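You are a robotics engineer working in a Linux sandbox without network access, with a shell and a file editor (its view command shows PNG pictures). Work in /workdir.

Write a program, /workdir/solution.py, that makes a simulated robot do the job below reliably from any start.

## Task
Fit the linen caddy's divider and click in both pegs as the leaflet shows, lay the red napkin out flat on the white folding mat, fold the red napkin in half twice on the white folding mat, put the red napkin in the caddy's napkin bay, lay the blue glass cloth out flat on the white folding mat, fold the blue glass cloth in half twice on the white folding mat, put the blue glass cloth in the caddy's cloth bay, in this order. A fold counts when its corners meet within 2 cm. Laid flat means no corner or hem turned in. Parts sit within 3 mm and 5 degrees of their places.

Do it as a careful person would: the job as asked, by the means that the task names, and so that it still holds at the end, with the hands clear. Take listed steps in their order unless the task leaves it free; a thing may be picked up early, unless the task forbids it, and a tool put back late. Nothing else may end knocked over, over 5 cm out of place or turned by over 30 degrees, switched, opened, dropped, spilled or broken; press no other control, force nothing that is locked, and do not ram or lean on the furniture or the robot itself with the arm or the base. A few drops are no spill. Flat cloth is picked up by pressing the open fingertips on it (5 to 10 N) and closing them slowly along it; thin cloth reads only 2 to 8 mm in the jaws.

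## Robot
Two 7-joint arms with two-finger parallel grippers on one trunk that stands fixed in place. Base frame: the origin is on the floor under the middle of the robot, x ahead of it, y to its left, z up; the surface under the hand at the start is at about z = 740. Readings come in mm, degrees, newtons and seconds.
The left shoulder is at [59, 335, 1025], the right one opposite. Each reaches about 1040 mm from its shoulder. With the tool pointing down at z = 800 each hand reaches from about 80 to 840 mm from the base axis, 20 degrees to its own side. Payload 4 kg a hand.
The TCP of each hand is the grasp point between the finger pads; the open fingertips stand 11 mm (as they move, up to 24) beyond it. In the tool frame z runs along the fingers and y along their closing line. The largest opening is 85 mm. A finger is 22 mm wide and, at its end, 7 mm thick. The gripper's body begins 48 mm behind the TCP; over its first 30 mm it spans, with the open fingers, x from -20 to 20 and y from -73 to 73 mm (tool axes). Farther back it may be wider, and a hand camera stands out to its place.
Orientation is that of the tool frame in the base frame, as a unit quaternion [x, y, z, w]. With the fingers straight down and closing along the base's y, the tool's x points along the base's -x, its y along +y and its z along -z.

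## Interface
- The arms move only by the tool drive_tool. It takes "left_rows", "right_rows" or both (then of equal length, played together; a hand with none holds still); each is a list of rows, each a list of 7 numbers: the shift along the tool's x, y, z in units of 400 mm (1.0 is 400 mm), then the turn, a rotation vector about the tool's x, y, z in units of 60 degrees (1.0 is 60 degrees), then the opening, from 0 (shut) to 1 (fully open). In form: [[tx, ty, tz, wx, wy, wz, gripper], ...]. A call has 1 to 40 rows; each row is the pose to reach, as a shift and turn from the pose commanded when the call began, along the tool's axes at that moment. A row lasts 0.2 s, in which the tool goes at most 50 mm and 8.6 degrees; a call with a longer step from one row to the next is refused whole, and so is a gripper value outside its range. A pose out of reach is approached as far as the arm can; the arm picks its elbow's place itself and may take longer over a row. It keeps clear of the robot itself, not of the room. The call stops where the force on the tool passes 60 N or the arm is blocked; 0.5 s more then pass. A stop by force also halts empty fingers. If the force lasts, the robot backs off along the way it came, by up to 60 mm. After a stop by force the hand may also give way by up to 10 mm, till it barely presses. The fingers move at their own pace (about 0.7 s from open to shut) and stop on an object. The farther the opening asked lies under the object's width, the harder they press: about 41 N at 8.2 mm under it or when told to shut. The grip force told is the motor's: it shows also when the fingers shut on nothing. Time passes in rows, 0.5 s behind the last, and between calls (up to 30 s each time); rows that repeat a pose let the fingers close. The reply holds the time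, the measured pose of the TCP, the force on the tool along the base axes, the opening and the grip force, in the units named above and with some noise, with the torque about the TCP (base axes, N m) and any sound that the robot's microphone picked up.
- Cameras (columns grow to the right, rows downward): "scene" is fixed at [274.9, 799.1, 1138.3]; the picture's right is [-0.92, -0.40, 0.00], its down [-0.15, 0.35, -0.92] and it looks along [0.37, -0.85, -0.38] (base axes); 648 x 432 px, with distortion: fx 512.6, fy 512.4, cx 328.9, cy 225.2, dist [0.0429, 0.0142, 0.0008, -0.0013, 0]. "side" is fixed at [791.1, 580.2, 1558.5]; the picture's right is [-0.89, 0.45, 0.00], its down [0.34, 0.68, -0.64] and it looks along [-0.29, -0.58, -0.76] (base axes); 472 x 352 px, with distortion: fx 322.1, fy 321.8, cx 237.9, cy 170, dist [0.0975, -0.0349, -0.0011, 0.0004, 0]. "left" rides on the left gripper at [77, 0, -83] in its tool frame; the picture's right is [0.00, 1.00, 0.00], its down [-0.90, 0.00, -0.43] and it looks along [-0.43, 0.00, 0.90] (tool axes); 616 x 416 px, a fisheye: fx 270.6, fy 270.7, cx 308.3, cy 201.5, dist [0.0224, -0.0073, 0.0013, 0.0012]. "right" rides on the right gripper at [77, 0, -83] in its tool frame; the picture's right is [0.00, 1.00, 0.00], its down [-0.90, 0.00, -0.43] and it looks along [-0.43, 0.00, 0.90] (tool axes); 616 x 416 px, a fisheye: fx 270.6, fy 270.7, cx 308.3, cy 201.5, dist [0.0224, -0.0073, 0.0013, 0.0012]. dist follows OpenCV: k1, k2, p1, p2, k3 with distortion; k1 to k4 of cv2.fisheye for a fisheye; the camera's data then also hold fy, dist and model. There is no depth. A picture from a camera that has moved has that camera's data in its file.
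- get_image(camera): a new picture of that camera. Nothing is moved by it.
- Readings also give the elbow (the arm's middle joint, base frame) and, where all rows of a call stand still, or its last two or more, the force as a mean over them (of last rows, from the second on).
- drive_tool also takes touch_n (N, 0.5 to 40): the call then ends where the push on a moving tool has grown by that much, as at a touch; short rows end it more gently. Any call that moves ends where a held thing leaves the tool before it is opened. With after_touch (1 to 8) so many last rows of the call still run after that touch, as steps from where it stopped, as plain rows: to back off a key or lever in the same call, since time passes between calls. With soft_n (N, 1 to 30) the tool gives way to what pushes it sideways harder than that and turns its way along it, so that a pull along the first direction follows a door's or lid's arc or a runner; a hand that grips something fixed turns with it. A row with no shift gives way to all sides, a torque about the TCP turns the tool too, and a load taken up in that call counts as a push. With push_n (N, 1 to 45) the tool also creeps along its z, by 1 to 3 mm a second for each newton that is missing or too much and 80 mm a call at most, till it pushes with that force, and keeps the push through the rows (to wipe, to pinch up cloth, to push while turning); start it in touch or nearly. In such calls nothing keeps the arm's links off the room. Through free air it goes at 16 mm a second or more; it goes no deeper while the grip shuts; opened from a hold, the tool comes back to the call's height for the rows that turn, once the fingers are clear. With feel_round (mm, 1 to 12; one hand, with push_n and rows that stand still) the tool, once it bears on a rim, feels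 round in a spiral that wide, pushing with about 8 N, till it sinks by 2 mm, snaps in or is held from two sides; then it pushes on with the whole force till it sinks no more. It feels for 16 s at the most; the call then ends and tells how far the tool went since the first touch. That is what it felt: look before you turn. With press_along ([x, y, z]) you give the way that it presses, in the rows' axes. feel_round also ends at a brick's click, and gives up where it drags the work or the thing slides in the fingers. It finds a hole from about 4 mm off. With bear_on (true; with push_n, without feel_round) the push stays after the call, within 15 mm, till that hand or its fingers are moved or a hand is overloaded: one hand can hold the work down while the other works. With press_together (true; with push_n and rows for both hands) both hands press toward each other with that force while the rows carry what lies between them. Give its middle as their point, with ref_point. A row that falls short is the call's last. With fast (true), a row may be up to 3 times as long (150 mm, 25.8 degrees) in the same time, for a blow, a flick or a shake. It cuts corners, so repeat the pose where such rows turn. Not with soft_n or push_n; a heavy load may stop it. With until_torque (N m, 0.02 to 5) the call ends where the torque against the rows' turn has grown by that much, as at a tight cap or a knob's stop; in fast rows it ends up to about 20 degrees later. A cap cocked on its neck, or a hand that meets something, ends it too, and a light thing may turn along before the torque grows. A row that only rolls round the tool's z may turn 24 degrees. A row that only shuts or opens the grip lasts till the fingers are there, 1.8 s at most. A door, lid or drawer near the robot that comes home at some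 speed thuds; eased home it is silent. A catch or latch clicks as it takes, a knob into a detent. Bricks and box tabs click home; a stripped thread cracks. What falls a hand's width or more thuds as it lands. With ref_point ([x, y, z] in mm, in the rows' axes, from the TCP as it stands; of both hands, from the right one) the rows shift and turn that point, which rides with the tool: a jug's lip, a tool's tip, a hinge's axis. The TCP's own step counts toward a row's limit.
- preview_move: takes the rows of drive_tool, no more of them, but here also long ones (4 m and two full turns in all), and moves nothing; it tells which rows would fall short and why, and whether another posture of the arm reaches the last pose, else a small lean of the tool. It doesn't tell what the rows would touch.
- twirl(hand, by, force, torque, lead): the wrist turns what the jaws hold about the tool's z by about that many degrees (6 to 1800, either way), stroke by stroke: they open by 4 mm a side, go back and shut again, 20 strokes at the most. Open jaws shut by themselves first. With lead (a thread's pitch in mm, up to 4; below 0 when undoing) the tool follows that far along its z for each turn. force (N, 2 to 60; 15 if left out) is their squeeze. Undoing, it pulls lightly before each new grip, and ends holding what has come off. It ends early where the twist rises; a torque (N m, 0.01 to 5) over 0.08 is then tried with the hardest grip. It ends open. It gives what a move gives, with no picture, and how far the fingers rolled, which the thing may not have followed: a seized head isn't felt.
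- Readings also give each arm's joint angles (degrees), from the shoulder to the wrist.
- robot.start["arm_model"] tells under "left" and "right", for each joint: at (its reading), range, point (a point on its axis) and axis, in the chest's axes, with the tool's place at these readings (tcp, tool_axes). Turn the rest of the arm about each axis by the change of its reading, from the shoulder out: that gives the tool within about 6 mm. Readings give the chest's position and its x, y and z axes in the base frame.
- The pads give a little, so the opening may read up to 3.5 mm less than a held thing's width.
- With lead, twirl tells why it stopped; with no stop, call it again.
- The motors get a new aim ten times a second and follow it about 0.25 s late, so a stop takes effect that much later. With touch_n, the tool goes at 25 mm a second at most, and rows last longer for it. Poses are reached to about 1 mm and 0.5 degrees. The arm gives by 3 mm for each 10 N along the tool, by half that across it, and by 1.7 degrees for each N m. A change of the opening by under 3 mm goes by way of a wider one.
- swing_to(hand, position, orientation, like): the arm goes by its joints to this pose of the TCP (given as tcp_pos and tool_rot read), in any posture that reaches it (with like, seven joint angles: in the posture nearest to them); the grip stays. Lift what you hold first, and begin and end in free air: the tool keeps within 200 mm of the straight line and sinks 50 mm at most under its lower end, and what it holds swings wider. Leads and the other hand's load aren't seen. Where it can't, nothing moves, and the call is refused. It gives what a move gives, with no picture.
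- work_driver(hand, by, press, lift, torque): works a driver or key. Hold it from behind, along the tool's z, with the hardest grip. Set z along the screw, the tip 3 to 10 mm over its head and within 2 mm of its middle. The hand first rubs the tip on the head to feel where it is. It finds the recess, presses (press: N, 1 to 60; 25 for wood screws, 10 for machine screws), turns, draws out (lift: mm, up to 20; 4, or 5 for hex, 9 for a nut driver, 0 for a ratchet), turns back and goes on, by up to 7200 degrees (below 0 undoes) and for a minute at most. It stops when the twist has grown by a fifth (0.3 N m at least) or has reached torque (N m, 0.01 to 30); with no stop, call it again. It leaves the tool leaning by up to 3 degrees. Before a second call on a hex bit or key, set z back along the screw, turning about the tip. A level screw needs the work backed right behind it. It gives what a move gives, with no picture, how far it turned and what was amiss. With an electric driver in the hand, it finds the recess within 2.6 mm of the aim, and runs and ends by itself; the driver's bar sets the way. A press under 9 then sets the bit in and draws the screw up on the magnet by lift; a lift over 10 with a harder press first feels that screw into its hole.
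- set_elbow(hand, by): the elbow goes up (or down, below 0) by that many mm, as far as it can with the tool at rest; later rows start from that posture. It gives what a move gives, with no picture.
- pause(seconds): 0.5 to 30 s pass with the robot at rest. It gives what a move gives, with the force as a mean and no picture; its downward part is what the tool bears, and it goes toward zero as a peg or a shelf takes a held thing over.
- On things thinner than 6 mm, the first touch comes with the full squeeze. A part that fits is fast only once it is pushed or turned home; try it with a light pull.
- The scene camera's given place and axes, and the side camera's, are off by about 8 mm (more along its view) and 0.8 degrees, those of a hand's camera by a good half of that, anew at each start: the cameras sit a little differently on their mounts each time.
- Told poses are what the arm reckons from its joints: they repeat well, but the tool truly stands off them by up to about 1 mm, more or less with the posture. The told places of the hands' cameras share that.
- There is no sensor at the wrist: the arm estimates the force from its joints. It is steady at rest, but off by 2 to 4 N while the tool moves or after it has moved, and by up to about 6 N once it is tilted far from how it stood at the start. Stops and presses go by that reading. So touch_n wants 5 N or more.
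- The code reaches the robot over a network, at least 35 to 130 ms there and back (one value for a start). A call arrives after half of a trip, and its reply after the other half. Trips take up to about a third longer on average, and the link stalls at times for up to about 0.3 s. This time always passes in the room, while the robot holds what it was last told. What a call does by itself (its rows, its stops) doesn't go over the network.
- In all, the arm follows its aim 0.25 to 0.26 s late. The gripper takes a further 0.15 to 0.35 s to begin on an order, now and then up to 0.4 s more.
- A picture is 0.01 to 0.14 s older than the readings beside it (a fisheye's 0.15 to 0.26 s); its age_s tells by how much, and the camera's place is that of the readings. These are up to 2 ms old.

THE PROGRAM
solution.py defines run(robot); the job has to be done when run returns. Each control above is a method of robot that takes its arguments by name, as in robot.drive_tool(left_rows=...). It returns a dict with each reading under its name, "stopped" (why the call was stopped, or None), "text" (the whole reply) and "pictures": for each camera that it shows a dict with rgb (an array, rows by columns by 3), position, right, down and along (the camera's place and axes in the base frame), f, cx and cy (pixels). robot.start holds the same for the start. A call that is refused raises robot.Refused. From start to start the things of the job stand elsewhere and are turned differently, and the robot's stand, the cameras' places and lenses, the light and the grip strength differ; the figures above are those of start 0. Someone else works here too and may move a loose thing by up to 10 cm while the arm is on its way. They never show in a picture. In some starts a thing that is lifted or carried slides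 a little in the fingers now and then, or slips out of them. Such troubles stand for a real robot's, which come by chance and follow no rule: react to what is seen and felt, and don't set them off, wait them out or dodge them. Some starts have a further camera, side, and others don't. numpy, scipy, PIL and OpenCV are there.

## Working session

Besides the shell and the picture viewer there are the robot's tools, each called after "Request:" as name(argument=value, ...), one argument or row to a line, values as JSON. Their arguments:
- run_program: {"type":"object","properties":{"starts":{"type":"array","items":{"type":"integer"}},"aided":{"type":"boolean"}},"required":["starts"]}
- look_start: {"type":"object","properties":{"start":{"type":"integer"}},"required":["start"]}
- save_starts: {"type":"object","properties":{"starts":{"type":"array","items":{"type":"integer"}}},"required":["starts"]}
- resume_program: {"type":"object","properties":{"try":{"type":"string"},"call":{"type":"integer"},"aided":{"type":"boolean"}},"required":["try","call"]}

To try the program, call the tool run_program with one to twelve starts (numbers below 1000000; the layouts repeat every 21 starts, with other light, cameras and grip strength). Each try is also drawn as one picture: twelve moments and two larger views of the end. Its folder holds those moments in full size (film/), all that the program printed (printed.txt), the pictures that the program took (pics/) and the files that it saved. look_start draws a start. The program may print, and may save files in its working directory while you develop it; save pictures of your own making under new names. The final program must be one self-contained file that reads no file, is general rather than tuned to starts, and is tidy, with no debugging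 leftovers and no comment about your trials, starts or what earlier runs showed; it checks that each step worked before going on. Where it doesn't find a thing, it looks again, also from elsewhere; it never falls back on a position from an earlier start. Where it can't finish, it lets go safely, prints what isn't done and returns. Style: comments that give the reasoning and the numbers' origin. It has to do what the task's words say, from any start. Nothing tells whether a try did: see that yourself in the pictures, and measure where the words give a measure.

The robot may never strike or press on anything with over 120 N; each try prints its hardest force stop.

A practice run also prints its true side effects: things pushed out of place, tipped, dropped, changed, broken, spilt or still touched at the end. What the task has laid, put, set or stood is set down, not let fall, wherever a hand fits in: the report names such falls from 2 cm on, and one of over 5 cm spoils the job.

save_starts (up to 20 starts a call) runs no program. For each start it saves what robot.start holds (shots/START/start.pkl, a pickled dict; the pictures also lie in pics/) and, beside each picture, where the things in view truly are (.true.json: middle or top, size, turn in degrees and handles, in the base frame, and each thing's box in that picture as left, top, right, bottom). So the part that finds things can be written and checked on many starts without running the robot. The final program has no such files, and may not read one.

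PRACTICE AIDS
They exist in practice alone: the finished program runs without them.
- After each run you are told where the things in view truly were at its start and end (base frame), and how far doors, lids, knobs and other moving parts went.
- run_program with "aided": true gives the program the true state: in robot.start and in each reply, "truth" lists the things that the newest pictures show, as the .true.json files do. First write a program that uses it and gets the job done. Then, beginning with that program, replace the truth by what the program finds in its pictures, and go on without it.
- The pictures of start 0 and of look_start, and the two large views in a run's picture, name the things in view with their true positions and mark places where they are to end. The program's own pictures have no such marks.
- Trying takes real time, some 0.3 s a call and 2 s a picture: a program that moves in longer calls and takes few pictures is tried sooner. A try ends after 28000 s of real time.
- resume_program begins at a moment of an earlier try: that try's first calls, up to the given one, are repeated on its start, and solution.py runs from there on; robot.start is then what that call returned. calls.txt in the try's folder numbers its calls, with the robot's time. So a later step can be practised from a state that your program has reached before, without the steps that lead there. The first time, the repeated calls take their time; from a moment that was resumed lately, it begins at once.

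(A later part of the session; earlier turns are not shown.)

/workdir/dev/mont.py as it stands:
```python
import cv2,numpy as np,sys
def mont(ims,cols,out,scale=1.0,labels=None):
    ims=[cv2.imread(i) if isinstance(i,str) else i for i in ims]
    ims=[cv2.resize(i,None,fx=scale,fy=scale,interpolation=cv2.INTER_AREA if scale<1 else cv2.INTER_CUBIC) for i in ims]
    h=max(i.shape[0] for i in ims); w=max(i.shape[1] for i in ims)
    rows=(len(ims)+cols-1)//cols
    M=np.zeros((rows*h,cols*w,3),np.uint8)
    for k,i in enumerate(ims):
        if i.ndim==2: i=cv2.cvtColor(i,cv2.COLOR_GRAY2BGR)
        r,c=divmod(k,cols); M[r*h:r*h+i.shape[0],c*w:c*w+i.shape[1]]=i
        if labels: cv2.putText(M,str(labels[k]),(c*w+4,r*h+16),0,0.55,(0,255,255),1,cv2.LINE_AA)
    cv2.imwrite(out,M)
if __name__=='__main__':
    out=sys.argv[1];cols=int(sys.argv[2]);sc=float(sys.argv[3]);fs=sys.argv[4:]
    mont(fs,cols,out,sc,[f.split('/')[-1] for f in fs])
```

```bash
cd /workdir; cat src/30_eyes.py src/40_find.py src/50_bench.py
```

```text
# ---------------------------------------------------------------- pictures

TABLE = 740.0  # height of the work surface, as the robot's description gives it


def camera_axes(cam):
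    return np.array([cam['right'], cam['down'], cam['along']], float).T


def remounted(cam, error):
    """A picture's camera after a shift (mm) and a turn (degrees) in its own axes."""
    axes = camera_axes(cam)
    turned = axes @ Rotation.from_rotvec(np.radians(error[3:])).as_matrix()
    return dict(cam, position=cam['position'] + axes @ error[:3],
                right=turned[:, 0], down=turned[:, 1], along=turned[:, 2])


def free_pixels(cam, place, axes, opening):
    """The pixels of a hand's picture that lie inside the lens circle and show no gripper."""
    rows, columns = np.indices(cam['rgb'].shape[:2])
    free = (np.hypot(columns - cam['cx'], rows - cam['cy']) < 1.08 * cam['f']).astype(np.uint8)
    # Cross-sections (half width, inner y, outer y, z) of a finger and of the body, 2 mm too large.
    gap, tip = opening / 2, 26 - 13 * (opening / Robot.FULL) ** 3
    pad = [(13, gap - 2, gap + 10, tip), (14, gap - 2, gap + 12, tip - 40)]
    links = [(19, gap - 4, gap + 24, tip - 40), (20, 0, 48 + gap / 2, -62)]
    body = [(39, 0, 48, -62), (42, 0, 76, -85)]
    for side in (1, -1):
        for part in (pad, links, body):
            ends = np.array([[(x, side * y, z) for x in (-half, half) for y in np.linspace(inner, outer, 5)]
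                             for half, inner, outer, z in part])
            points = np.concatenate([ends[0] + (ends[1] - ends[0]) * s for s in np.linspace(0, 1, 5)])
            cv2.fillConvexPoly(free, cv2.convexHull(project(cam, points @ axes.T + place).astype(np.int32)), 0)
    return free


class TopView:
    """A picture redrawn as seen from straight above, true to scale on the level z."""

    def __init__(self, cam, centre, half, z, scale=1.0):
        self.cam, self.scale, self.z = cam, scale, z
        self.origin = np.array(centre[:2], float) - half
        steps = np.arange(0, 2 * half, scale)
        self.grid = np.stack(np.meshgrid(self.origin[0] + steps, self.origin[1] + steps, [z], indexing='ij'), -1)[:, :, 0]
        pixels = project(cam, self.grid).astype(np.float32)
        self.rgb = cv2.remap(cam['rgb'], pixels, None, cv2.INTER_LINEAR)
        self.seen = cv2.remap(cam['free'], pixels, None, cv2.INTER_NEAREST) > 0

    def points(self, cells):
        """Base-frame points of cells given as OpenCV gives them (column, row)."""
        flat = self.origin + np.asarray(cells, float)[..., ::-1] * self.scale
        return np.concatenate([flat, np.full_like(flat[..., :1], self.z)], -1)

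    def sample(self, values, points):
        cells = (np.asarray(points, float)[..., :2] - self.origin) / self.scale
        return ndimage.map_coordinates(values.astype(np.float32), np.moveaxis(cells, -1, 0), order=1, mode='nearest')


def mount_error(pictures, centre):
    """How a hand camera sits off its told place, from pictures of one scene out of several poses.

    The rays to a feature from two poses must meet."""
    sift, found = cv2.SIFT_create(contrastThreshold=0.012), []
    for cam in pictures:
        view = TopView(cam, centre, 450, TABLE + 10, 1.2)
        marks, looks = sift.detectAndCompute(cv2.cvtColor(view.rgb, cv2.COLOR_RGB2GRAY),
                                             ndimage.binary_erosion(view.seen, iterations=8).astype(np.uint8))
        if len(marks) > 1:
            found.append((cam, view.points([mark.pt for mark in marks]), looks))
    pairs = []
    for (one, here, looks), (other, there, others) in itertools.combinations(found, 2):
        # Things on the table are under 60 mm high, so a true match is never far off in the top view.
        nearby = (np.linalg.norm(here[:, None] - there, axis=2) < 45).astype(np.uint8)
        matches = [m[0] for m in cv2.BFMatcher().knnMatch(looks, others, k=2, mask=nearby)
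                   if len(m) == 2 and m[0].distance < min(0.75 * m[1].distance, 250)]
        if matches:
            pairs.append((one, project(one, here[[m.queryIdx for m in matches]]),
                          other, project(other, there[[m.trainIdx for m in matches]])))

    def misses(error):
        """By how many pixels each pair of rays fails to meet."""
        out = [np.zeros(0)]
        for one, here, other, there in pairs:
            one, other = remounted(one, error), remounted(other, error)
            a, b, base = rays(one, here), rays(other, there), unit(other['position'] - one['position'])
            out.append(one['f'] * np.cross(a, b) @ base / np.sqrt((np.cross(base, a) ** 2 + np.cross(base, b) ** 2).sum(1)))
        return np.concatenate(out)

    usual = np.array([4, 4, 7, 0.4, 0.4, 0.4])  # the description's figures for a hand camera
    error = np.zeros(6)
    for limit in (10, 4, 2, 1.2):
        good = np.abs(misses(error)) < limit
        error = optimize.least_squares(lambda e: np.r_[misses(e)[good] / 0.4, e / usual], error, loss='soft_l1').x
    return error


def shaded(cam, tint):
    """Add maps that run from 0 to 1 for the colours of the job; they are NaN where nothing is seen.

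    They rest on colour ratios, which shadows leave alone. Against the mat's white, log(r/g) and
    log(b/g) are about (0.17, -0.25) for wood, (0.8, 0) for the red things and (-0.4, 0.4) for the
    blue ones; the divider is neutral and half as bright as the mat."""
    rgb = cv2.GaussianBlur(cam['rgb'].astype(np.float32), (0, 0), 0.7) / tint + 6
    r, b = np.log(rgb[..., 0] / rgb[..., 1]), np.log(rgb[..., 2] / rgb[..., 1])
    light = rgb.max(2)
    neutral = np.clip(1.3 - np.hypot(r, b) / 0.2, 0, 1)
    sample = (cam['free'] > 0) & (neutral > 0.8) & (cam['rgb'].max(2) < 245)
    light /= max(np.percentile(light[sample], 80) if sample.any() else 0, np.median(light[cam['free'] > 0]))
    maps = {'red': (r + np.minimum(b, 0)) / 0.45, 'blue': np.minimum(2 * b, b - r) / 0.45, 'light': light / 2,
            'white': np.minimum(neutral, (light - 0.3) / 0.25),
            'grey': np.minimum(neutral, np.minimum((0.75 - light) / 0.2, (light - 0.1) / 0.1))}
    return dict(cam, **{name: np.where(cam['free'] > 0, np.clip(values, 0, 1), np.nan).astype(np.float32)
                        for name, values in maps.items()})


def shown(cam, name, points):
    """One of the maps of shaded() at points of the base frame."""
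    return ndimage.map_coordinates(cam[name], np.moveaxis(project(cam, points)[..., ::-1], -1, 0), order=1, cval=np.nan)


class Eyes:
    """The hand cameras, corrected for how they sit on their mounts and for their colour casts."""

    def __init__(self, bot):
        self.bot = bot
        self.error = {h: np.zeros(6) for h in HANDS}
        self.tint = {h: np.ones(3, np.float32) for h in HANDS}
        self.album = {h: [self.noted(h, bot.state['pictures'][h])] if h in bot.state['pictures'] else [] for h in HANDS}

    def noted(self, hand, cam):
        cam = {key: np.array(value) if isinstance(value, list) else value for key, value in cam.items()}
        return dict(cam, hand=hand, gripper=(self.bot.place(hand), self.bot.axes(hand), self.bot.opening(hand)))

    def masked(self, cam):
        return dict(cam, free=free_pixels(remounted(cam, self.error[cam['hand']]), *cam['gripper']))

    def corrected(self, cam):
        return shaded(remounted(self.masked(cam), self.error[cam['hand']]), self.tint[cam['hand']])

    def learn_mount(self, hand, centre):
        self.error[hand] = mount_error([self.masked(cam) for cam in self.album[hand]], centre)
        print('mount', hand, self.error[hand].round(2))  #DEV

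    def learn_tint(self, hand, mat):
        """The mat is white, so its colour in the pictures is the camera's cast."""
        points = mat + grid(np.arange(-120, 121, 12), np.arange(-120, 121, 12), 0)
        colours = []
        for cam in map(self.corrected, self.album[hand]):
            columns, rows = project(cam, points[shown(cam, 'white', points) > 0.3]).astype(int).T
            colours.append(cam['rgb'][rows, columns])
        colours = np.concatenate(colours)
        if len(colours) > 50:
            tint = np.median(colours / colours.mean(1, keepdims=True), 0)
            self.tint[hand] = tint.astype(np.float32)

    def look(self, hand, learn=None):
        """A new picture. With `learn` (the place looked at) it also serves to refine the mount."""
        cam = self.noted(hand, self.bot.picture(hand))
        if learn is not None and len(self.album[hand]) < 8:
            self.album[hand].append(cam)
            self.learn_mount(hand, learn)
        return self.corrected(cam)

    def view(self, hand, target, height, yaws=None, back=0.0, learn=False):
        """Go where the target can be seen, and look. Two rows of rest outlast the picture's age."""
        self.bot.travel({hand: self.bot.viewing(hand, target, height, yaws, back)}, rest=2)
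        return self.look(hand, target if learn else None)


# ---------------------------------------------------------------- finding rigid things
# A pose is (x, y, z, yaw, pitch, roll). All sizes were measured on the things themselves.

MAT_TOP = TABLE + 2
MAT_HALF = np.array([172.0, 175.0])
CADDY_FLOOR, CADDY_RIM = TABLE + 4, TABLE + 40
SOCKET_ALONG, SOCKET_ASIDE = 100.0, 110.7  # from the middle of the divider's slot
BAY_ALONG = 98.0
HOLDER_TOP = TABLE + 14
DIVIDER_OUTLINE = [(-94, -25), (94, -25), (94, 11), (30, 25), (-30, 25), (-94, 11)]
PEG_CIRCLES = np.array([(14, 11), (9, 11), (-6, 9), (-14, 4)], float)  # height and radius: cap, body, stem
PEG_LYING = 82.0  # on the rims of its cap and body a peg lies 8 degrees off level


def pose_axes(poses):
    return Rotation.from_euler('ZYX', np.asarray(poses)[..., 3:], degrees=True).as_matrix()


def slab(outline, thickness, spacing):
    """A flat shape in its x-z plane, as a function from eye points to its silhouette and outward ways."""
    corners = np.insert(np.array(outline, float), 1, 0, axis=1)
    edges = np.roll(corners, -1, 0) - corners
    counts = np.ceil(np.linalg.norm(edges, axis=1) / spacing).astype(int)
    points = np.concatenate([c + e * (np.arange(n)[:, None] + 0.5) / n for c, e, n in zip(corners, edges, counts)])
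    along = np.repeat(unit(edges), counts, 0)
    normal = np.array([0.0, 1.0, 0.0])

    def silhouette(eyes):
        outward = unit(np.cross(along, eyes[:, None] - points)) * -np.sign(eyes[:, None, 1:2])
        return points + np.sign(outward[..., 1:2]) * normal * thickness / 2, outward
    return silhouette


def peg_silhouette(eyes):
    """Like a slab's function: the peg's outermost point for each of 20 ways across the line of sight."""
    side = unit(np.cross(eyes, UP + 1e-6))[:, None]
    angles = (np.arange(20)[:, None] + 0.5) * np.pi / 10
    outward = np.cos(angles) * side + np.sin(angles) * np.cross(unit(eyes)[:, None], side)
    level = outward * [1, 1, 0]
    circle = PEG_CIRCLES[(np.stack([outward[..., 2], np.linalg.norm(level, axis=2)], -1) @ PEG_CIRCLES.T).argmax(2)]
    return circle[..., :1] * UP + circle[..., 1:] * unit(level), outward


MAT_SHAPE = slab(MAT_HALF * [(-1, -1), (1, -1), (1, 1), (-1, 1)], 0, 30)
DIVIDER_SHAPE = slab(DIVIDER_OUTLINE, 4, 12)


def contrast(shape, pictures, colour, poses, gap):
    """For each pose, how much more of a colour lies `gap` mm inside the silhouette than outside it."""
    poses = np.atleast_2d(poses)
    axes, steps = pose_axes(poses), []
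    for cam in pictures:
        points, outward = shape(np.einsum('hij,hi->hj', axes, cam['position'] - poses[:, :3]))
        inner, outer = (shown(cam, colour, poses[:, None, :3] + (points + s * outward) @ axes.transpose(0, 2, 1))
                        for s in (-gap, gap))
        steps.append(inner - outer)
    steps = np.concatenate(steps, 1)
    # A silhouette that is mostly hidden or out of view must not pass as a good one.
    return np.nansum(steps, 1) / np.maximum(np.isfinite(steps).sum(1), 0.7 * steps.shape[1] / len(pictures) ** 0.5)


def fitted(shape, pictures, colour, seeds, spread, keep=1):
    """The pose of best contrast and that contrast, by an ever narrower random search from the best seeds."""
    seeds, rng, fits = np.array(seeds, float), np.random.default_rng(0), []
    scores = np.concatenate([contrast(shape, pictures, colour, part, 6)
                             for part in np.array_split(seeds, len(seeds) // 4000 + 1)])
    for pose in seeds[np.argsort(-scores)[:keep]]:
        width = np.array(spread, float)
        for gap in np.geomspace(6, 1.5, 12):
            trials = pose + width * rng.standard_normal((160, 6))
            best = trials[np.argsort(-contrast(shape, pictures, colour, trials, gap))[:16]]
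            pose, width = best.mean(0), 0.65 * best.std(0) + 0.35 * width
        fits.append((pose, contrast(shape, pictures, colour, pose, 2.5)[0]))
    return max(fits, key=lambda fit: fit[1])


def find_mat(pictures):
    seeds = grid(np.arange(300, 760, 10), np.arange(-350, 200, 10), MAT_TOP, np.arange(-24, 25, 6), 0, 90)
    pose, score = fitted(MAT_SHAPE, pictures, 'white', seeds, (6, 6, 0, 3, 0, 0), keep=3)
    print('mat', pose.round(1), round(score, 2))  #DEV
    return pose if score > 0.3 else None


def spots(cam, colour, centre, half, z, radius, hollow):
    """Places where a round patch of a colour (`hollow`: one with a dark hole) shows on a level, best first."""
    places = TopView(cam, centre, half, z, 1.0).grid
    values, light = np.nan_to_num(shown(cam, colour, places)), np.nan_to_num(shown(cam, 'light', places))

    def ring(image, inner, outer):
        distance = np.hypot(*np.indices((51, 51)) - 25)
        weights = (np.clip(outer - distance + 0.5, 0, 1) - np.clip(inner - distance + 0.5, 0, 1) * (inner > 0)).astype(np.float32)
        return cv2.filter2D(image, -1, weights / weights.sum())
    if hollow:
        score = ring(values, radius + 2, radius + 5) ** 2 * (1 - ring(light, 0, radius) / (ring(light, radius, radius + 4) + 0.01))
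    else:
        score = ring(values, 0, radius) - ring(values, radius + 8, radius + 14)
    found = []
    for row, column in np.argwhere((score == ndimage.maximum_filter(score, 21)) & (score > 0.2))[:200]:
        weights = np.clip(score - 0.8 * score[row, column], 0, None)[max(row - 5, 0):row + 6, max(column - 5, 0):column + 6]
        near = places[max(row - 5, 0):row + 6, max(column - 5, 0):column + 6]
        found.append((float(score[row, column]), np.tensordot(weights / weights.sum(), near, 2)))
    return sorted(found, key=lambda spot: -spot[0])[:12]


class Caddy:
    """The caddy's frame, from its red and blue socket. x runs from red to blue, y toward the sockets."""

    def __init__(self, red, blue):
        self.x = unit(at(blue - red, 0))
        self.y = np.cross(UP, self.x)
        self.middle = at((red + blue) / 2 - SOCKET_ASIDE * self.y, CADDY_FLOOR)

    def socket(self, colour):
        return at(self.middle + SOCKET_ASIDE * self.y + self.x * SOCKET_ALONG * (1 if colour == 'blue' else -1), CADDY_RIM)

    def bay(self, colour):
        """Napkins go beside the red socket and cloths beside the blue one, as the floor's lettering says."""
        return self.middle + self.x * BAY_ALONG * (1 if colour == 'blue' else -1)

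    def local(self, points):
        return (np.asarray(points) - self.middle) @ np.array([self.x, self.y, UP]).T

    def obstacles(self):
        corners = [self.middle + 194.5 * a * self.x + 97.5 * b * self.y for a, b in ((-1, -1), (1, -1), (1, 1), (-1, 1))]
        return [(corners[k - 1], corners[k], 2, CADDY_RIM) for k in range(4)] + [
            (self.middle - 94 * self.y, self.middle + 94 * self.y, 3, CADDY_FLOOR + 50)] + [
            (self.socket(colour), self.socket(colour), 15, CADDY_RIM) for colour in ('red', 'blue')]


def find_caddy(pictures, centre, half, pegged=()):
    """The best red and blue pair at the sockets' spacing. Open sockets show a hole, pegged ones a cap."""
    pairs = []
    for cam in pictures:
        found = [spots(cam, colour, centre, half, *((CADDY_RIM + 12, 11, False) if colour in pegged else (CADDY_RIM, 4.5, True)))
                 for colour in ('red', 'blue')]
        for (one, red), (other, blue) in itertools.product(*found):
            miss = abs(np.linalg.norm((blue - red)[:2]) - 2 * SOCKET_ALONG)
            if miss < (12 if pegged else 6):
                pairs.append((min(one, other) - miss / 50, red, blue))
    if not pairs:
        return None
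    score, red, blue = max(pairs, key=lambda pair: pair[0])
    print('sockets', round(score, 2), red.round(1), blue.round(1), len(pairs))  #DEV
    return Caddy(red, blue)


def find_divider(pictures, centre, half):
    """The divider standing on its holder, somewhere around a point."""
    steps = np.arange(-half, half + 1, 7)
    seeds = grid(centre[0] + steps, centre[1] + steps, HOLDER_TOP + 25, np.arange(58, 123, 8), 0, 0)
    pose, score = fitted(DIVIDER_SHAPE, pictures, 'grey', seeds, (5, 5, 0, 4, 0, 0), keep=4)
    print('divider', pose.round(1), round(score, 2))  #DEV
    return pose if score > 0.3 else None


def fit_peg(pictures, colour, point, floor=MAT_TOP - 1):
    """A peg near a point: on its stem, on its cap or on its side. Standing wins a near tie."""
    rise = 3.0 if len(pictures) > 1 else 0.0
    fits = [fitted(peg_silhouette, pictures, colour, grid(point[0] + np.arange(-12, 13, 4), point[1] + np.arange(-12, 13, 4),
                                                          floor + height, yaws, pitch, 0), (3, 3, rise, swing, 0, 0), keep)
            for height, pitch, yaws, swing, keep in ((14, 0, 0, 0, 1), (14, 180, 0, 0, 1),
                                                     (9.7, PEG_LYING, np.arange(0, 360, 30), 15, 3))]
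    print('  peg', colour, [(f[0][:5].round().tolist(), round(f[1], 2)) for f in fits])  #DEV
    return max(fits, key=lambda fit: fit[1] + 0.03 * (fit[0][4] == 0))


def find_peg(pictures, colour, centre, half, caddy):
    """The loose peg of a colour. Print, sockets and cloth don't keep a peg's silhouette from all sides."""
    def crowded(place):
        around = place + np.array([radius * heading(a) for radius in (30, 40) for a in range(0, 360, 15)])
        return np.median([np.mean(shown(cam, colour, around) > 0.5) for cam in pictures
                          if shown(cam, colour, place[None])[0] > 0.5] or [1]) > 0.15

    places = []
    for _, place in sorted((spot for cam in pictures for spot in spots(cam, colour, centre, half, TABLE + 17, 9, False)),
                           key=lambda spot: -spot[0]):
        if all(np.linalg.norm((place - other)[:2]) > 22 for other in places + [caddy.socket(colour)]) and not crowded(place):
            places.append(place)
    fits = [fit_peg(pictures, colour, place) for place in places[:4]]
    pose, score = max(fits, key=lambda fit: fit[1], default=(None, 0))
    return pose if score > 0.45 else None


# ---------------------------------------------------------------- the workplace

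class Bench:
    """The robot, its cameras and what is known of the table."""

    def __init__(self, robot):
        self.bot = Robot(robot)
        self.eyes = Eyes(self.bot)
        self.mat = None  # the middle of its top
        self.mat_axes = None
        self.caddy = None
        self.pegged = []  # the colours of the pegs that are in
        self.holder = []  # as obstacles
        self.overview = []

    def survey(self):
        """Look over the table from three sides with each hand: it shows the things and calibrates the cameras."""
        bot, eyes = self.bot, self.eyes
        posts = {'left': np.array([480.0, 200, 1010]), 'right': np.array([480.0, -230, 1010])}
        for hand in HANDS:
            # The arms may start wound up; a swing brings each into the elbow-up posture.
            if not bot.swing(hand, posts[hand], tool(0, 15)):
                bot.travel({hand: (posts[hand], tool(0, 15), None)})
        bot.go({h: [(None, None, 0)] for h in HANDS}, rest=3)
        bot.empty = {h: bot.opening(h) for h in HANDS}
        print('empty', bot.empty)  #DEV
        for yaw, lean in ((80, 40), (-80, 40), (0, 15)):
            bot.go({h: [(posts[h], tool(yaw, lean), bot.FULL)] for h in HANDS}, rest=2)
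            for hand in HANDS:
                eyes.album[hand].append(eyes.noted(hand, bot.picture(hand)))
        for hand in HANDS:
            eyes.learn_mount(hand, posts[hand])
        taken = eyes.album['left'][-3:] + eyes.album['right'][-3:]
        mat = find_mat([eyes.corrected(cam) for cam in taken[1:4] + taken[5:]])
        if mat is None:
            raise Setback('the mat is not to be seen')
        self.mat, self.mat_axes = mat[:3], turn(UP, mat[3])
        for hand in HANDS:
            eyes.learn_tint(hand, self.mat)
        self.overview = [eyes.corrected(cam) for cam in taken]
        self.caddy = find_caddy(self.overview, self.mat + [0, 200, 0], 450)
        if self.caddy is None:
            self.search_caddy()

    def alone(self, hand):
        """Park the other hand."""
        other = HANDS[hand == 'left']
        if np.linalg.norm(self.bot.place(other) - self.bot.parked(other)[0]) > 20:
            self.bot.travel({other: self.bot.parked(other)})

    def search_caddy(self):
        self.alone('left')
        for along, aside in ((0, 380), (200, 380), (-120, 380), (0, 200)):
            target = self.mat + [along, aside, 0]
            self.caddy = find_caddy([self.eyes.view('left', target, 330)], target, 350, self.pegged)
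            if self.caddy:
                return
        raise Setback("the caddy's sockets are not to be seen")

    def measure_caddy(self):
        """Look straight down on the sockets. Returns the picture."""
        for _ in range(2):
            target = (self.caddy.socket('red') + self.caddy.socket('blue')) / 2
            cam = self.eyes.view('left', target, 220, yaws=bearing(self.caddy.x) + np.array([90, -90]), learn=True)
            found = find_caddy([cam], target, 250, self.pegged)
            if found:
                self.caddy = found
                return cam
            self.search_caddy()
        raise Setback("the caddy's sockets are not to be seen")

    def obstacles(self):
        return self.caddy.obstacles() + self.holder

    def on_mat(self, x, y, z=MAT_TOP):
        return at(self.mat + self.mat_axes @ [x, y, 0], z)

    def floor(self, point):
        """The height of what a thing at this place lies on."""
        if np.all(np.abs(self.caddy.local(point)[:2]) < [194, 97]):
            return CADDY_FLOOR
        return MAT_TOP if np.all(np.abs((point - self.mat) @ self.mat_axes)[:2] < MAT_HALF) else TABLE
```

Request:
run_program(
  starts=[2,13,23,24],
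  aided=true,
)

```text
start 2: the program ran to its end; ended at 319 s after 130 calls; force stops 0; side effects: none; picture: runs/033_start2/film.png
truly, at the start (base frame, mm): caddy divider middle [738.0, -37.0, 779.0], turned -89.0 degrees; red marker peg middle [790.0, 111.0, 754.0], turned -141.0 degrees; blue marker peg middle [710.0, 88.0, 754.0], turned 102.0 degrees; red napkin middle [448.0, -328.0, 759.0], its own corners [[470.0, -340.0, 741.0], [372.0, -248.0, 741.0], [367.0, -292.0, 741.0], [442.0, -377.0, 741.0]], 25% lying open; white folding mat top [497.0, -35.0, 742.0], turned 90.0 degrees; caddy's napkin bay top [439.0, 253.0, 744.0], turned 90.0 degrees; blue glass cloth middle [591.0, -462.0, 762.0], its own corners [[521.0, -461.0, 743.0], [560.0, -524.0, 741.0], [642.0, -514.0, 741.0], [577.0, -440.0, 741.0]], 23% lying open; caddy's cloth bay top [635.0, 253.0, 744.0], turned 90.0 degrees; descaler carton middle [439.0, 540.0, 749.0], turned -4.0 degrees; brown mailer right inner wall middle [462.0, 652.0, 741.0], turned to 0.0 degrees (shut 90.0, open 0.0); brown mailer right wall top middle [462.0, 689.0, 741.0], turned to 0.0 degrees (shut 90.0, open 0.0); test strip case middle [564.0, 545.0, 748.0], turned 5.0 degrees; brown mailer right outer wall middle [462.0, 727.0, 741.0], turned to -0.0 degrees (shut 90.0, open 0.0); brown mailer right front ear middle [375.0, 741.0, 741.0], turned to -0.0 degrees (shut 90.0, open 0.0); brown mailer right back ear middle [549.0, 741.0, 741.0], turned to 0.0 degrees (shut 90.0, open 0.0); brown mailer right lid wing middle [637.0, 747.0, 741.0], turned to 0.0 degrees (shut 90.0, open 0.0)
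truly, at the end (base frame, mm): caddy divider middle [738.0, -37.0, 779.0], turned -89.0 degrees; red marker peg middle [790.0, 111.0, 754.0], turned -141.0 degrees; blue marker peg middle [710.0, 88.0, 754.0], turned 102.0 degrees; red napkin middle [572.0, -5.0, 750.0], its own corners [[632.0, 103.0, 750.0], [677.0, -137.0, 752.0], [406.0, -106.0, 743.0], [541.0, 72.0, 742.0]], 66% lying open; white folding mat top [497.0, -35.0, 742.0], turned 90.0 degrees; caddy's napkin bay top [447.0, 257.0, 744.0], turned 93.0 degrees; blue glass cloth middle [591.0, -462.0, 762.0], its own corners [[521.0, -461.0, 743.0], [560.0, -524.0, 741.0], [642.0, -514.0, 741.0], [577.0, -440.0, 741.0]], 23% lying open; caddy's cloth bay top [643.0, 268.0, 744.0], turned 93.0 degrees; parts holder middle [721.0, -37.0, 754.0], turned -89.0 degrees; linen caddy middle [545.0, 275.0, 760.0], turned 3.0 degrees; leaflet middle [944.0, -23.0, 873.0], turned -87.0 degrees; test strip case middle [564.0, 545.0, 748.0], turned 5.0 degrees
truly, parts that move: brown mailer right inner wall turns from 90 (shut) to 0 (open) degrees: 0 at the start, 0 to 0 on the way, 0 at the end; brown mailer right wall top turns from 90 (shut) to 0 (open) degrees: 0 at the start, 0 to 0 on the way, 0 at the end; brown mailer right outer wall turns from 90 (shut) to 0 (open) degrees: -0 at the start, -0 to -0 on the way, -0 at the end; brown mailer right front ear turns from 90 (shut) to 0 (open) degrees: -0 at the start, -0 to -0 on the way, -0 at the end; brown mailer right back ear turns from 90 (shut) to 0 (open) degrees: 0 at the start, 0 to 0 on the way, 0 at the end; brown mailer right lid wing turns from 90 (shut) to 0 (open) degrees: 0 at the start, 0 to 0 on the way, 0 at the end

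start 13: the program ran to its end; ended at 154 s after 56 calls; force stops 0; side effects: table napkin is still touched; picture: runs/033_start13/film.png
truly, at the start (base frame, mm): caddy divider middle [687.0, -114.0, 779.0], turned -94.0 degrees; red marker peg middle [701.0, -278.0, 754.0], turned -161.0 degrees; blue marker peg middle [741.0, -220.0, 754.0], turned 173.0 degrees; red napkin middle [398.0, -428.0, 759.0], its own corners [[420.0, -440.0, 741.0], [323.0, -348.0, 741.0], [317.0, -392.0, 741.0], [392.0, -476.0, 741.0]], 25% lying open; white folding mat top [448.0, -135.0, 742.0], turned 90.0 degrees; caddy's napkin bay top [389.0, 153.0, 744.0], turned 90.0 degrees; blue glass cloth middle [541.0, -562.0, 762.0], its own corners [[471.0, -561.0, 743.0], [511.0, -624.0, 741.0], [593.0, -614.0, 741.0], [527.0, -540.0, 741.0]], 23% lying open; caddy's cloth bay top [585.0, 153.0, 744.0], turned 90.0 degrees; linen caddy middle [487.0, 166.0, 760.0], turned 0.0 degrees; parts holder middle [670.0, -112.0, 754.0], turned -94.0 degrees
truly, at the end (base frame, mm): caddy divider middle [687.0, -114.0, 779.0], turned -94.0 degrees; red marker peg middle [701.0, -278.0, 754.0], turned -161.0 degrees; blue marker peg middle [741.0, -220.0, 754.0], turned 173.0 degrees; red napkin middle [384.0, -285.0, 757.0], its own corners [[359.0, -433.0, 758.0], [461.0, -174.0, 743.0], [364.0, -414.0, 755.0], [396.0, -201.0, 763.0]], 24% lying open; white folding mat top [448.0, -135.0, 742.0], turned 90.0 degrees; caddy's napkin bay top [389.0, 153.0, 744.0], turned 90.0 degrees; blue glass cloth middle [541.0, -562.0, 762.0], its own corners [[471.0, -561.0, 743.0], [511.0, -624.0, 741.0], [593.0, -614.0, 741.0], [527.0, -540.0, 741.0]], 23% lying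 open; caddy's cloth bay top [585.0, 153.0, 744.0], turned 90.0 degrees; brown mailer right inner wall middle [412.0, 552.0, 741.0], turned to 0.0 degrees (shut 90.0, open 0.0); test strip case middle [514.0, 445.0, 748.0], turned 5.0 degrees; brown mailer right wall top middle [412.0, 589.0, 741.0], turned to 0.0 degrees (shut 90.0, open 0.0); descaler carton middle [389.0, 440.0, 749.0], turned -4.0 degrees; brown mailer right outer wall middle [412.0, 627.0, 741.0], turned to -0.0 degrees (shut 90.0, open 0.0); brown mailer right back ear middle [499.0, 641.0, 741.0], turned to 0.0 degrees (shut 90.0, open 0.0); brown mailer right lid wing middle [587.0, 648.0, 741.0], turned to 0.0 degrees (shut 90.0, open 0.0); brown mailer right front ear middle [325.0, 641.0, 741.0], turned to -0.0 degrees (shut 90.0, open 0.0)
truly, parts that move: brown mailer right inner wall turns from 90 (shut) to 0 (open) degrees: 0 at the start, 0 to 0 on the way, 0 at the end; brown mailer right wall top turns from 90 (shut) to 0 (open) degrees: 0 at the start, 0 to 0 on the way, 0 at the end; brown mailer right outer wall turns from 90 (shut) to 0 (open) degrees: -0 at the start, -0 to -0 on the way, -0 at the end; brown mailer right back ear turns from 90 (shut) to 0 (open) degrees: 0 at the start, 0 to 0 on the way, 0 at the end; brown mailer right lid wing turns from 90 (shut) to 0 (open) degrees: 0 at the start, 0 to 0 on the way, 0 at the end; brown mailer right front ear turns from 90 (shut) to 0 (open) degrees: -0 at the start, -0 to -0 on the way, -0 at the end

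start 23: the program ran to its end; ended at 207 s after 79 calls; force stops 0; side effects: none; picture: runs/033_start23/film.png
truly, at the start (base frame, mm): caddy divider middle [738.0, -37.0, 779.0], turned -89.0 degrees; red marker peg middle [790.0, 111.0, 754.0], turned -141.0 degrees; blue marker peg middle [710.0, 88.0, 754.0], turned 102.0 degrees; red napkin middle [448.0, -328.0, 759.0], its own corners [[470.0, -340.0, 741.0], [372.0, -248.0, 741.0], [367.0, -292.0, 741.0], [442.0, -377.0, 741.0]], 25% lying open; white folding mat top [497.0, -35.0, 742.0], turned 90.0 degrees; caddy's napkin bay top [439.0, 253.0, 744.0], turned 90.0 degrees; blue glass cloth middle [591.0, -462.0, 762.0], its own corners [[521.0, -461.0, 743.0], [560.0, -524.0, 741.0], [642.0, -514.0, 741.0], [577.0, -440.0, 741.0]], 23% lying open; caddy's cloth bay top [635.0, 253.0, 744.0], turned 90.0 degrees; linen caddy middle [537.0, 265.0, 760.0], turned 0.0 degrees
truly, at the end (base frame, mm): caddy divider middle [738.0, -37.0, 779.0], turned -89.0 degrees; red marker peg middle [790.0, 111.0, 754.0], turned -141.0 degrees; blue marker peg middle [710.0, 88.0, 754.0], turned 102.0 degrees; red napkin middle [452.0, -308.0, 755.0], its own corners [[473.0, -326.0, 741.0], [376.0, -230.0, 741.0], [355.0, -297.0, 741.0], [446.0, -363.0, 741.0]], 27% lying open; white folding mat top [497.0, -35.0, 742.0], turned 90.0 degrees; caddy's napkin bay top [439.0, 253.0, 744.0], turned 90.0 degrees; blue glass cloth middle [502.0, -26.0, 744.0], its own corners [[628.0, -192.0, 743.0], [369.0, -174.0, 760.0], [370.0, 125.0, 746.0], [635.0, 104.0, 762.0]], 99% lying open; caddy's cloth bay top [635.0, 253.0, 744.0], turned 90.0 degrees; descaler carton middle [439.0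, 540.0, 749.0], turned -4.0 degrees; test strip case middle [564.0, 545.0, 748.0], turned 5.0 degrees; brown mailer right inner wall middle [462.0, 652.0, 741.0], turned to 0.0 degrees (shut 90.0, open 0.0); brown mailer right wall top middle [462.0, 689.0, 741.0], turned to 0.0 degrees (shut 90.0, open 0.0); brown mailer right outer wall middle [462.0, 727.0, 741.0], turned to -0.0 degrees (shut 90.0, open 0.0); brown mailer right back ear middle [549.0, 741.0, 741.0], turned to 0.0 degrees (shut 90.0, open 0.0); brown mailer right front ear middle [375.0, 741.0, 741.0], turned to -0.0 degrees (shut 90.0, open 0.0); linen caddy middle [537.0, 265.0, 760.0], turned 0.0 degrees
truly, parts that move: brown mailer right inner wall turns from 90 (shut) to 0 (open) degrees: 0 at the start, 0 to 0 on the way, 0 at the end; brown mailer right wall top turns from 90 (shut) to 0 (open) degrees: 0 at the start, 0 to 0 on the way, 0 at the end; brown mailer right outer wall turns from 90 (shut) to 0 (open) degrees: -0 at the start, -0 to -0 on the way, -0 at the end; brown mailer right back ear turns from 90 (shut) to 0 (open) degrees: 0 at the start, 0 to 0 on the way, 0 at the end; brown mailer right front ear turns from 90 (shut) to 0 (open) degrees: -0 at the start, -0 to -0 on the way, -0 at the end

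start 24: the program ran to its end; ended at 174 s after 79 calls; force stops 0; side effects: none; picture: runs/033_start24/film.png
truly, at the start (base frame, mm): caddy divider middle [685.0, -76.0, 779.0], turned -94.0 degrees; red marker peg middle [747.0, -62.0, 754.0], turned 161.0 degrees; blue marker peg middle [669.0, 115.0, 754.0], turned 66.0 degrees; red napkin middle [398.0, -328.0, 759.0], its own corners [[420.0, -340.0, 741.0], [323.0, -248.0, 741.0], [317.0, -292.0, 741.0], [392.0, -376.0, 741.0]], 25% lying open; white folding mat top [448.0, -35.0, 742.0], turned 90.0 degrees; caddy's napkin bay top [389.0, 253.0, 744.0], turned 90.0 degrees; blue glass cloth middle [541.0, -462.0, 762.0], its own corners [[471.0, -461.0, 743.0], [511.0, -524.0, 741.0], [593.0, -514.0, 741.0], [527.0, -440.0, 741.0]], 23% lying open; caddy's cloth bay top [585.0, 253.0, 744.0], turned 90.0 degrees; linen caddy middle [487.0, 266.0, 760.0], turned 0.0 degrees; parts holder middle [668.0, -74.0, 754.0], turned -94.0 degrees
truly, at the end (base frame, mm): caddy divider middle [685.0, -76.0, 779.0], turned -94.0 degrees; red marker peg middle [747.0, -62.0, 754.0], turned 161.0 degrees; blue marker peg middle [669.0, 115.0, 754.0], turned 66.0 degrees; red napkin middle [398.0, -328.0, 759.0], its own corners [[420.0, -340.0, 741.0], [323.0, -248.0, 741.0], [317.0, -292.0, 741.0], [392.0, -376.0, 741.0]], 25% lying open; white folding mat top [448.0, -35.0, 742.0], turned 90.0 degrees; caddy's napkin bay top [393.0, 256.0, 744.0], turned 92.0 degrees; blue glass cloth middle [450.0, -21.0, 743.0], its own corners [[582.0, -179.0, 755.0], [318.0, -172.0, 760.0], [318.0, 125.0, 743.0], [591.0, 121.0, 758.0]], 99% lying open; caddy's cloth bay top [589.0, 263.0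, 744.0], turned 92.0 degrees; test strip case middle [514.0, 545.0, 748.0], turned 5.0 degrees; descaler carton middle [389.0, 540.0, 749.0], turned -4.0 degrees; brown mailer right inner wall middle [412.0, 652.0, 741.0], turned to 0.0 degrees (shut 90.0, open 0.0); brown mailer right wall top middle [412.0, 689.0, 741.0], turned to 0.0 degrees (shut 90.0, open 0.0); brown mailer right outer wall middle [412.0, 727.0, 741.0], turned to -0.0 degrees (shut 90.0, open 0.0); brown mailer right back ear middle [499.0, 741.0, 741.0], turned to 0.0 degrees (shut 90.0, open 0.0); brown mailer right lid wing middle [587.0, 748.0, 741.0], turned to 0.0 degrees (shut 90.0, open 0.0); linen caddy middle [491.0, 272.0, 760.0], turned 2.0 degrees
truly, parts that move: brown mailer right inner wall turns from 90 (shut) to 0 (open) degrees: 0 at the start, 0 to 0 on the way, 0 at the end; brown mailer right wall top turns from 90 (shut) to 0 (open) degrees: 0 at the start, 0 to 0 on the way, 0 at the end; brown mailer right outer wall turns from 90 (shut) to 0 (open) degrees: -0 at the start, -0 to -0 on the way, -0 at the end; brown mailer right back ear turns from 90 (shut) to 0 (open) degrees: 0 at the start, 0 to 0 on the way, 0 at the end; brown mailer right lid wing turns from 90 (shut) to 0 (open) degrees: 0 at the start, 0 to 0 on the way, 0 at the end; brown mailer right front ear turns from 90 (shut) to 0 (open) degrees: -0 at the start, -0 to -0 on the way, -0 at the end
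```

```bash
cd /workdir; for s in 2 13; do echo == $s; cut -c1-330 runs/033_start$s/log.txt | grep -v '^mount\|^sockets\|^mat'; done
```

```text
== 2
/workdir/runs/033_start2
empty {'left': 0.0, 'right': 0.0}
LOOK 1 red area 0.25 box [161.6 185.8] whole True
  TRUTH  t=37 [[-27, -303, -1], [-125, -211, -1], [-130, -255, -1], [-55, -340, -1]] open 0.25 top 71 d [134, 44, 113, 46, 113, 146]
 MOVE drag [0.05] [(0, 63)]
  pinched {'r': (2.1, 0, 5)} None  r:c0[30, 30, -3]
LOOK 2 red area 0.13 box [165.7 158.7] whole False
  TRUTH  t=62 [[-2, -166, 8], [-84, -150, 13], [-41, -99, 1], [-6, -123, 4]] open 0.26 top 35 d [83, 67, 42, 43, 77, 83]
LOOK 3 red area 0.26 box [186.3 156.6] whole True
  TRUTH  t=65 [[-2, -166, 8], [-84, -150, 13], [-41, -99, 1], [-6, -123, 4]] open 0.26 top 35 d [83, 67, 42, 43, 77, 83]
 MOVE drag [0.95] [(2, 3)]
  pinched {'r': (2.1, 0, 6)} None  r:c2[-2, 0, 2]
LOOK 4 red area 0.37 box [186.9 231.8] whole False
  TRUTH  t=89 [[30, -12, 1], [-129, 5, 1], [-75, -281, 15], [-38, -285, 1]] open 0.46 top 36 d [161, 292, 39, 281, 289, 304]
LOOK 5 red area 0.46 box [188.1 297.9] whole False
  TRUTH  t=92 [[30, -12, 1], [-129, 5, 1], [-75, -281, 15], [-38, -285, 1]] open 0.46 top 36 d [161, 292, 39, 281, 289, 304]
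LOOK 6 red area 0.46 box [187.9 298.9] whole True
  TRUTH  t=94 [[30, -12, 1], [-129, 5, 1], [-75, -281, 15], [-38, -285, 1]] open 0.46 top 36 d [161, 292, 39, 281, 289, 304]
 MOVE pair 0.83 [0.7, 0.95] [(1, 4), (2, 2)]
  PREVIEW {'stopped': None, 'text': 'every row is in reach', 'every row is in reach': ''}
  pinched {'l': (2.1, 0, 8), 'r': (1.8, 0, 7)} None  l:c1[2, -1, -1] r:c2[-3, 0, 16]
 254:0.0 264:1.6 273:4.6  TRUTH hanging span 265 t=110 [[-13, 148, 55], [1, 134, 320], [0, -138, 336], [6, -136, 60]] open 0.06 top 349 d [265, 273, 276, 285, 401, 375]
  lays [(0, 10.0), (180, 31.0)] flip to 1.0
  TRUTH down  l:c1[1, -1, -1] r:c2[-2, 0, 15] t=117 [[-135, 148, 10], [130, 130, 8], [138, -138, 23], [-123, -138, 2]] open 0.93 top 28 d [266, 269, 262, 287, 397, 370]
   q  {'l': [24, 69, 27, 44, -38, 86, -136], 'r': [1, 67, -4, 50, -20, 80, -133]}
LOOK 7 red area 0.98 box [305.5 297. ] whole True
  TRUTH  t=129 [[-135, 147, 10], [143, 134, 13], [165, -142, 1], [-123, -138, 2]] open 0.96 top 13 d [279, 278, 289, 286, 418, 382]
  flat? gaps [ 2.6  0.6  3.7 13.2] waves [ 7.8  4.7  7.2 15.8] short [ 4.8  7.2  8.1 -7.9] local [[-135, 144], [-117, -138], [164, -145], [150, 153]]
 STROKE [150.1 152.7] 13.229649392416396
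LOOK 8 red area 1.00 box [304.9 301. ] whole True
  TRUTH  t=142 [[-135, 147, 10], [151, 144, 5], [165, -142, 1], [-123, -138, 2]] open 0.98 top 10 d [287, 287, 289, 286, 418, 394]
  flat? gaps [ 1.6  1.   3.  12. ] waves [ 9.4  4.8  8.  14.1] short [-0.9  7.1  7.2 -8.2] local [[-135, 144], [-118, -138], [165, -144], [155, 154]]
 MOVE pair 0.86 [0.95, 0.77] [(0, 0), (1, 15)]
  PREVIEW {'stopped': None, 'text': 'every row is in reach', 'every row is in reach': ''}
  pinched {'l': (1.8, 0, 7), 'r': (2.1, 4, 6)} None  l:c0[2, 1, 7] r:c1[11, -1, 9]
 252:0.0 257:2.2 264:6.2  TRUTH hanging span 255 t=167 [[-5, 130, 329], [0, -143, 329], [-5, -99, 59], [24, 114, 121]] open 0.12 top 337 d [274, 273, 224, 210, 354, 332]
  lays [(0, 12.0), (180, 25.0)] flip to -1.0
  TRUTH down  l:c0[1, 0, 6] r:c1[12, 0, 10] t=176 [[134, 130, 17], [128, -139, 19], [-131, -82, 1], [-55, 105, 0]] open 0.7 top 35 d [270, 266, 202, 192, 341, 306]
   q  {'l': [12, 68, 6, 47, -31, 81, -135], 'r': [4, 70, -2, 43, -19, 86, -135]}
LOOK 9 red area 0.71 box [291.4 282.9] whole True
  TRUTH  t=188 [[146, 137, 25], [147, -134, 10], [-131, -82, 1], [-55, 105, 0]] open 0.7 top 36 d [272, 283, 202, 206, 355, 314]
 MOVE pair 0.95 [0.95, 0.95] [(0, 7), (1, 9)]
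  PREVIEW {'stopped': None, 'text': 'every row is in reach', 'every row is in reach': ''}
  pinched {'l': (2.8, 0, 6), 'r': (2.1, 0, 6)} None  l:c0[1, 0, 22] r:c1[9, 0, 14]
 247:0.0 254:0.8 265:2.4 273:4.6  TRUTH hanging span 265 t=205 [[0, 152, 335], [0, -134, 340], [-4, -113, 62], [18, 125, 118]] open 0.1 top 342 d [287, 278, 246, 219, 381, 342]
  lays [(0, 18.0), (180, 43.0)] flip to -1.0
  TRUTH down  l:c0[-14, 1, 14] r:c1[10, 0, 14] t=212 [[126, 144, 24], [142, -130, 22], [-128, -107, 1], [-37, 122, 2]] open 0.73 top 33 d [275, 272, 247, 166, 359, 311]
   q  {'l': [8, 70, -23, 42, 7, 82, 26], 'r': [-8, 71, -34, 50, 8, 78, 33]}
LOOK 10 red area 0.75 box [295.  286.1] whole True
  TRUTH  t=222 [[149, 140, 16], [152, -137, 10], [-128, -107, 1], [-37, 122, 2]] open 0.74 top 32 d [278, 282, 247, 188, 372, 322]
 MOVE pair 0.89 [0.95, 0.83] [(0, 3), (1, 14)]
  PREVIEW {'stopped': None, 'text': 'every row is in reach', 'every row is in reach': ''}
  pinched {'l': (2.4, 0, 6), 'r': (2.1, 0, 7)} None  l:c0[6, 1, 0] r:c1[11, 0, 13]
 247:0.0 257:3.1  TRUTH hanging span 251 t=238 [[0, 122, 325], [0, -122, 339], [0, -137, 69], [-35, 139, 104]] open 0.12 top 342 d [245, 270, 281, 224, 364, 353]
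  lays [(0, 11.0), (180, 43.0)] flip to -1.0
  TRUTH down  l:c0[5, 0, 1] r:c1[11, 0, 12] t=245 [[136, 125, 11], [145, -122, 22], [-125, -130, 1], [-72, 137, 2]] open 0.79 top 26 d [248, 271, 273, 209, 366, 339]
   q  {'l': [2, 70, -24, 47, -3, 77, 32], 'r': [-7, 70, -30, 50, 4, 78, 35]}
LOOK 11 red area 0.79 box [283.2 285. ] whole True
  TRUTH  t=253 [[142, 126, 18], [154, -123, 9], [-125, -130, 1], [-72, 137, 2]] open 0.78 top 27 d [250, 280, 273, 215, 371, 345]
 MOVE pair 0.67 [0.95, 0.62] [(0, 15), (1, 1)]
  PREVIEW {'stopped': None, 'text': 'every row is in reach', 'every row is in reach': ''}
  pinched {'l': (2.4, 0, 7), 'r': (2.1, 0, 6)} None  l:c0[6, 0, 14] r:c1[-11, -1, 12]
 241:0.0 250:1.3 259:1.3 270:3.7  TRUTH hanging span 264 t=271 [[-1, 144, 331], [0, -128, 337], [-2, -93, 84], [0, 172, 169]] open 0.11 top 348 d [273, 255, 279, 164, 343, 344]
  lays [(0, 17.0), (180, 23.0)] flip to -1.0
  TRUTH down  l:c0[5, 0, 14] r:c1[-11, 0, 11] t=278 [[133, 135, 23], [144, -128, 20], [-99, -92, 1], [40, 119, 3]] open 0.67 top 40 d [264, 247, 254, 96, 326, 269]
   q  {'l': [16, 72, 11, 37, -27, 90, -140], 'r': [6, 67, 8, 51, -31, 82, -128]}
LOOK 12 red area 0.71 box [285.3 271.2] whole True
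  TRUTH  t=289 [[150, 145, 20], [169, -116, 7], [-99, -92, 1], [40, 119, 3]] open 0.69 top 39 d [263, 270, 254, 114, 345, 268]
 MOVE pair 0.69 [0.95, 0.89] [(0, 11), (1, 21)]
  PREVIEW {'stopped': None, 'text': 'every row is in reach', 'every row is in reach': ''}
  pinched {'l': (2.8, 0, 7), 'r': (2.1, 0, 6)} None  l:c0[-13, -9, -2] r:c1[-21, -10, 13]
 247:0.0 256:2.8 264:5.3  TRUTH hanging span 256 t=307 [[-12, 119, 324], [10, -117, 341], [-26, -68, 95], [16, 156, 204]] open 0.16 top 354 d [238, 253, 253, 128, 296, 306]
  lays [(0, 11.0), (180, 23.0)] flip to -1.0
  TRUTH down  l:c0[-9, -11, -1] r:c1[-26, -9, 7] t=314 [[133, 115, 17], [159, -116, 15], [-91, -69, 1], [43, 108, 1]] open 0.61 top 48 d [233, 255, 223, 91, 291, 253]
   q  {'l': [12, 68, 10, 47, -34, 82, -133], 'r': [8, 67, 12, 51, -34, 83, -127]}
SETBACK the red cloth won't lie flat
CHECKPOINT end t 318.5 real 1321 cpu 13
== 13
/workdir/runs/033_start13
empty {'left': 0.0, 'right': 0.0}
LOOK 1 red area 0.25 box [161.9 185.7] whole True
  TRUTH  t=39 [[-27, -305, -1], [-124, -213, -1], [-130, -257, -1], [-55, -341, -1]] open 0.25 top 71 d [133, 44, 112, 45, 113, 145]
 MOVE drag [0.06] [(0, 64)]
  pinched {'r': (2.1, 0, 6)} None  r:c0[31, 30, -2]
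LOOK 2 red area 0.13 box [143.1 178.9] whole False
  TRUTH  t=65 [[-4, -177, 5], [-132, -182, 5], [-15, -156, 7], [-14, -173, 1]] open 0.25 top 47 d [128, 119, 18, 11, 23, 118]
LOOK 3 red area 0.24 box [154.2 159.4] whole True
  TRUTH  t=67 [[-4, -177, 5], [-132, -182, 5], [-15, -156, 7], [-14, -173, 1]] open 0.25 top 47 d [128, 119, 18, 11, 23, 118]
 MOVE drag [0.95] [(2, 5)]
  pinched {'r': (1.6, 0, 7)} None  r:c3[14, 1, -1]
LOOK 4 red area 0.25 box [203.3 143.5] whole False
  TRUTH  t=92 [[-81, -265, 18], [-109, -16, 16], [-81, -282, 15], [-13, -29, 9]] open 0.32 top 36 d [250, 267, 262, 245, 17, 97]
LOOK 5 red area 0.31 box [144.  260.5] whole True
  TRUTH  t=94 [[-81, -265, 18], [-109, -16, 16], [-81, -282, 15], [-13, -29, 9]] open 0.32 top 36 d [250, 267, 262, 245, 17, 97]
 MOVE pair 0.61 [0.84, 0.95] [(3, 7), (2, 4)]
  PREVIEW {'stopped': None, 'text': 'every row is in reach', 'every row is in reach': ''}
  pinched {'l': (2.1, 0, 7), 'r': (2.3, 0, 4)} None  l:c3[6, -1, 7] r:c2[-2, 0, 12]
 214:0.0 223:1.3 232:5.2  TRUTH hanging span 224 t=115 [[0, -127, 335], [3, -141, 81], [0, -116, 333], [-1, 123, 323]] open 0.13 top 346 d [254, 253, 240, 251, 11, 358]
  lays [(35, 224.0), (-35, 145.0), (145, 59.0), (-145, 38.0)] flip to 1.0
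SHORT [('left hand out of reach, approached as far as the arm can', 'row 3 (row 3: joint 5, 7 at its end (1 is at the shoulder); short by 4.0 mm and 10.0 degrees)')] {'l': [46, 32, -13, 117, -175, -13, -176], 'r': [-163, -44, -128, 118, -64, 70, 40]}
Laying out the red cloth: a pose is out of reach.
SHORT [('left hand out of reach, approached as far as the arm can', 'row 3 (row 3: joint 5, 7 at its end (1 is at the shoulder); short by 30.0 mm and 5.0 degrees)')] {'l': [41, 25, -17, 115, -176, -23, -174]}
travel: a pose is out of reach
SHORT [('right hand out of reach, approached as far as the arm can', 'row 3 (row 3: joint 1, 6 at its end (1 is at the shoulder); short by 6.0 mm and 0.0 degrees)')] {'r': [-175, -86, -84, 120, -77, 117, 106]}
SETBACK a pose is out of reach
CHECKPOINT end t 153.7 real 624 cpu 9
```

```bash
cd /workdir; cat dev/looks.sh; COLS=5 SC=0.6 dev/looks.sh 033_start2 033_start13
```

```text
#!/bin/bash
# looks.sh RUNDIR... : montage of look sketches -> view/a.png
cd /workdir; python3 dev/mont.py view/a.png ${COLS:-5} ${SC:-0.62} $(for d in "$@"; do ls runs/$d/look*.jpg; done)
```

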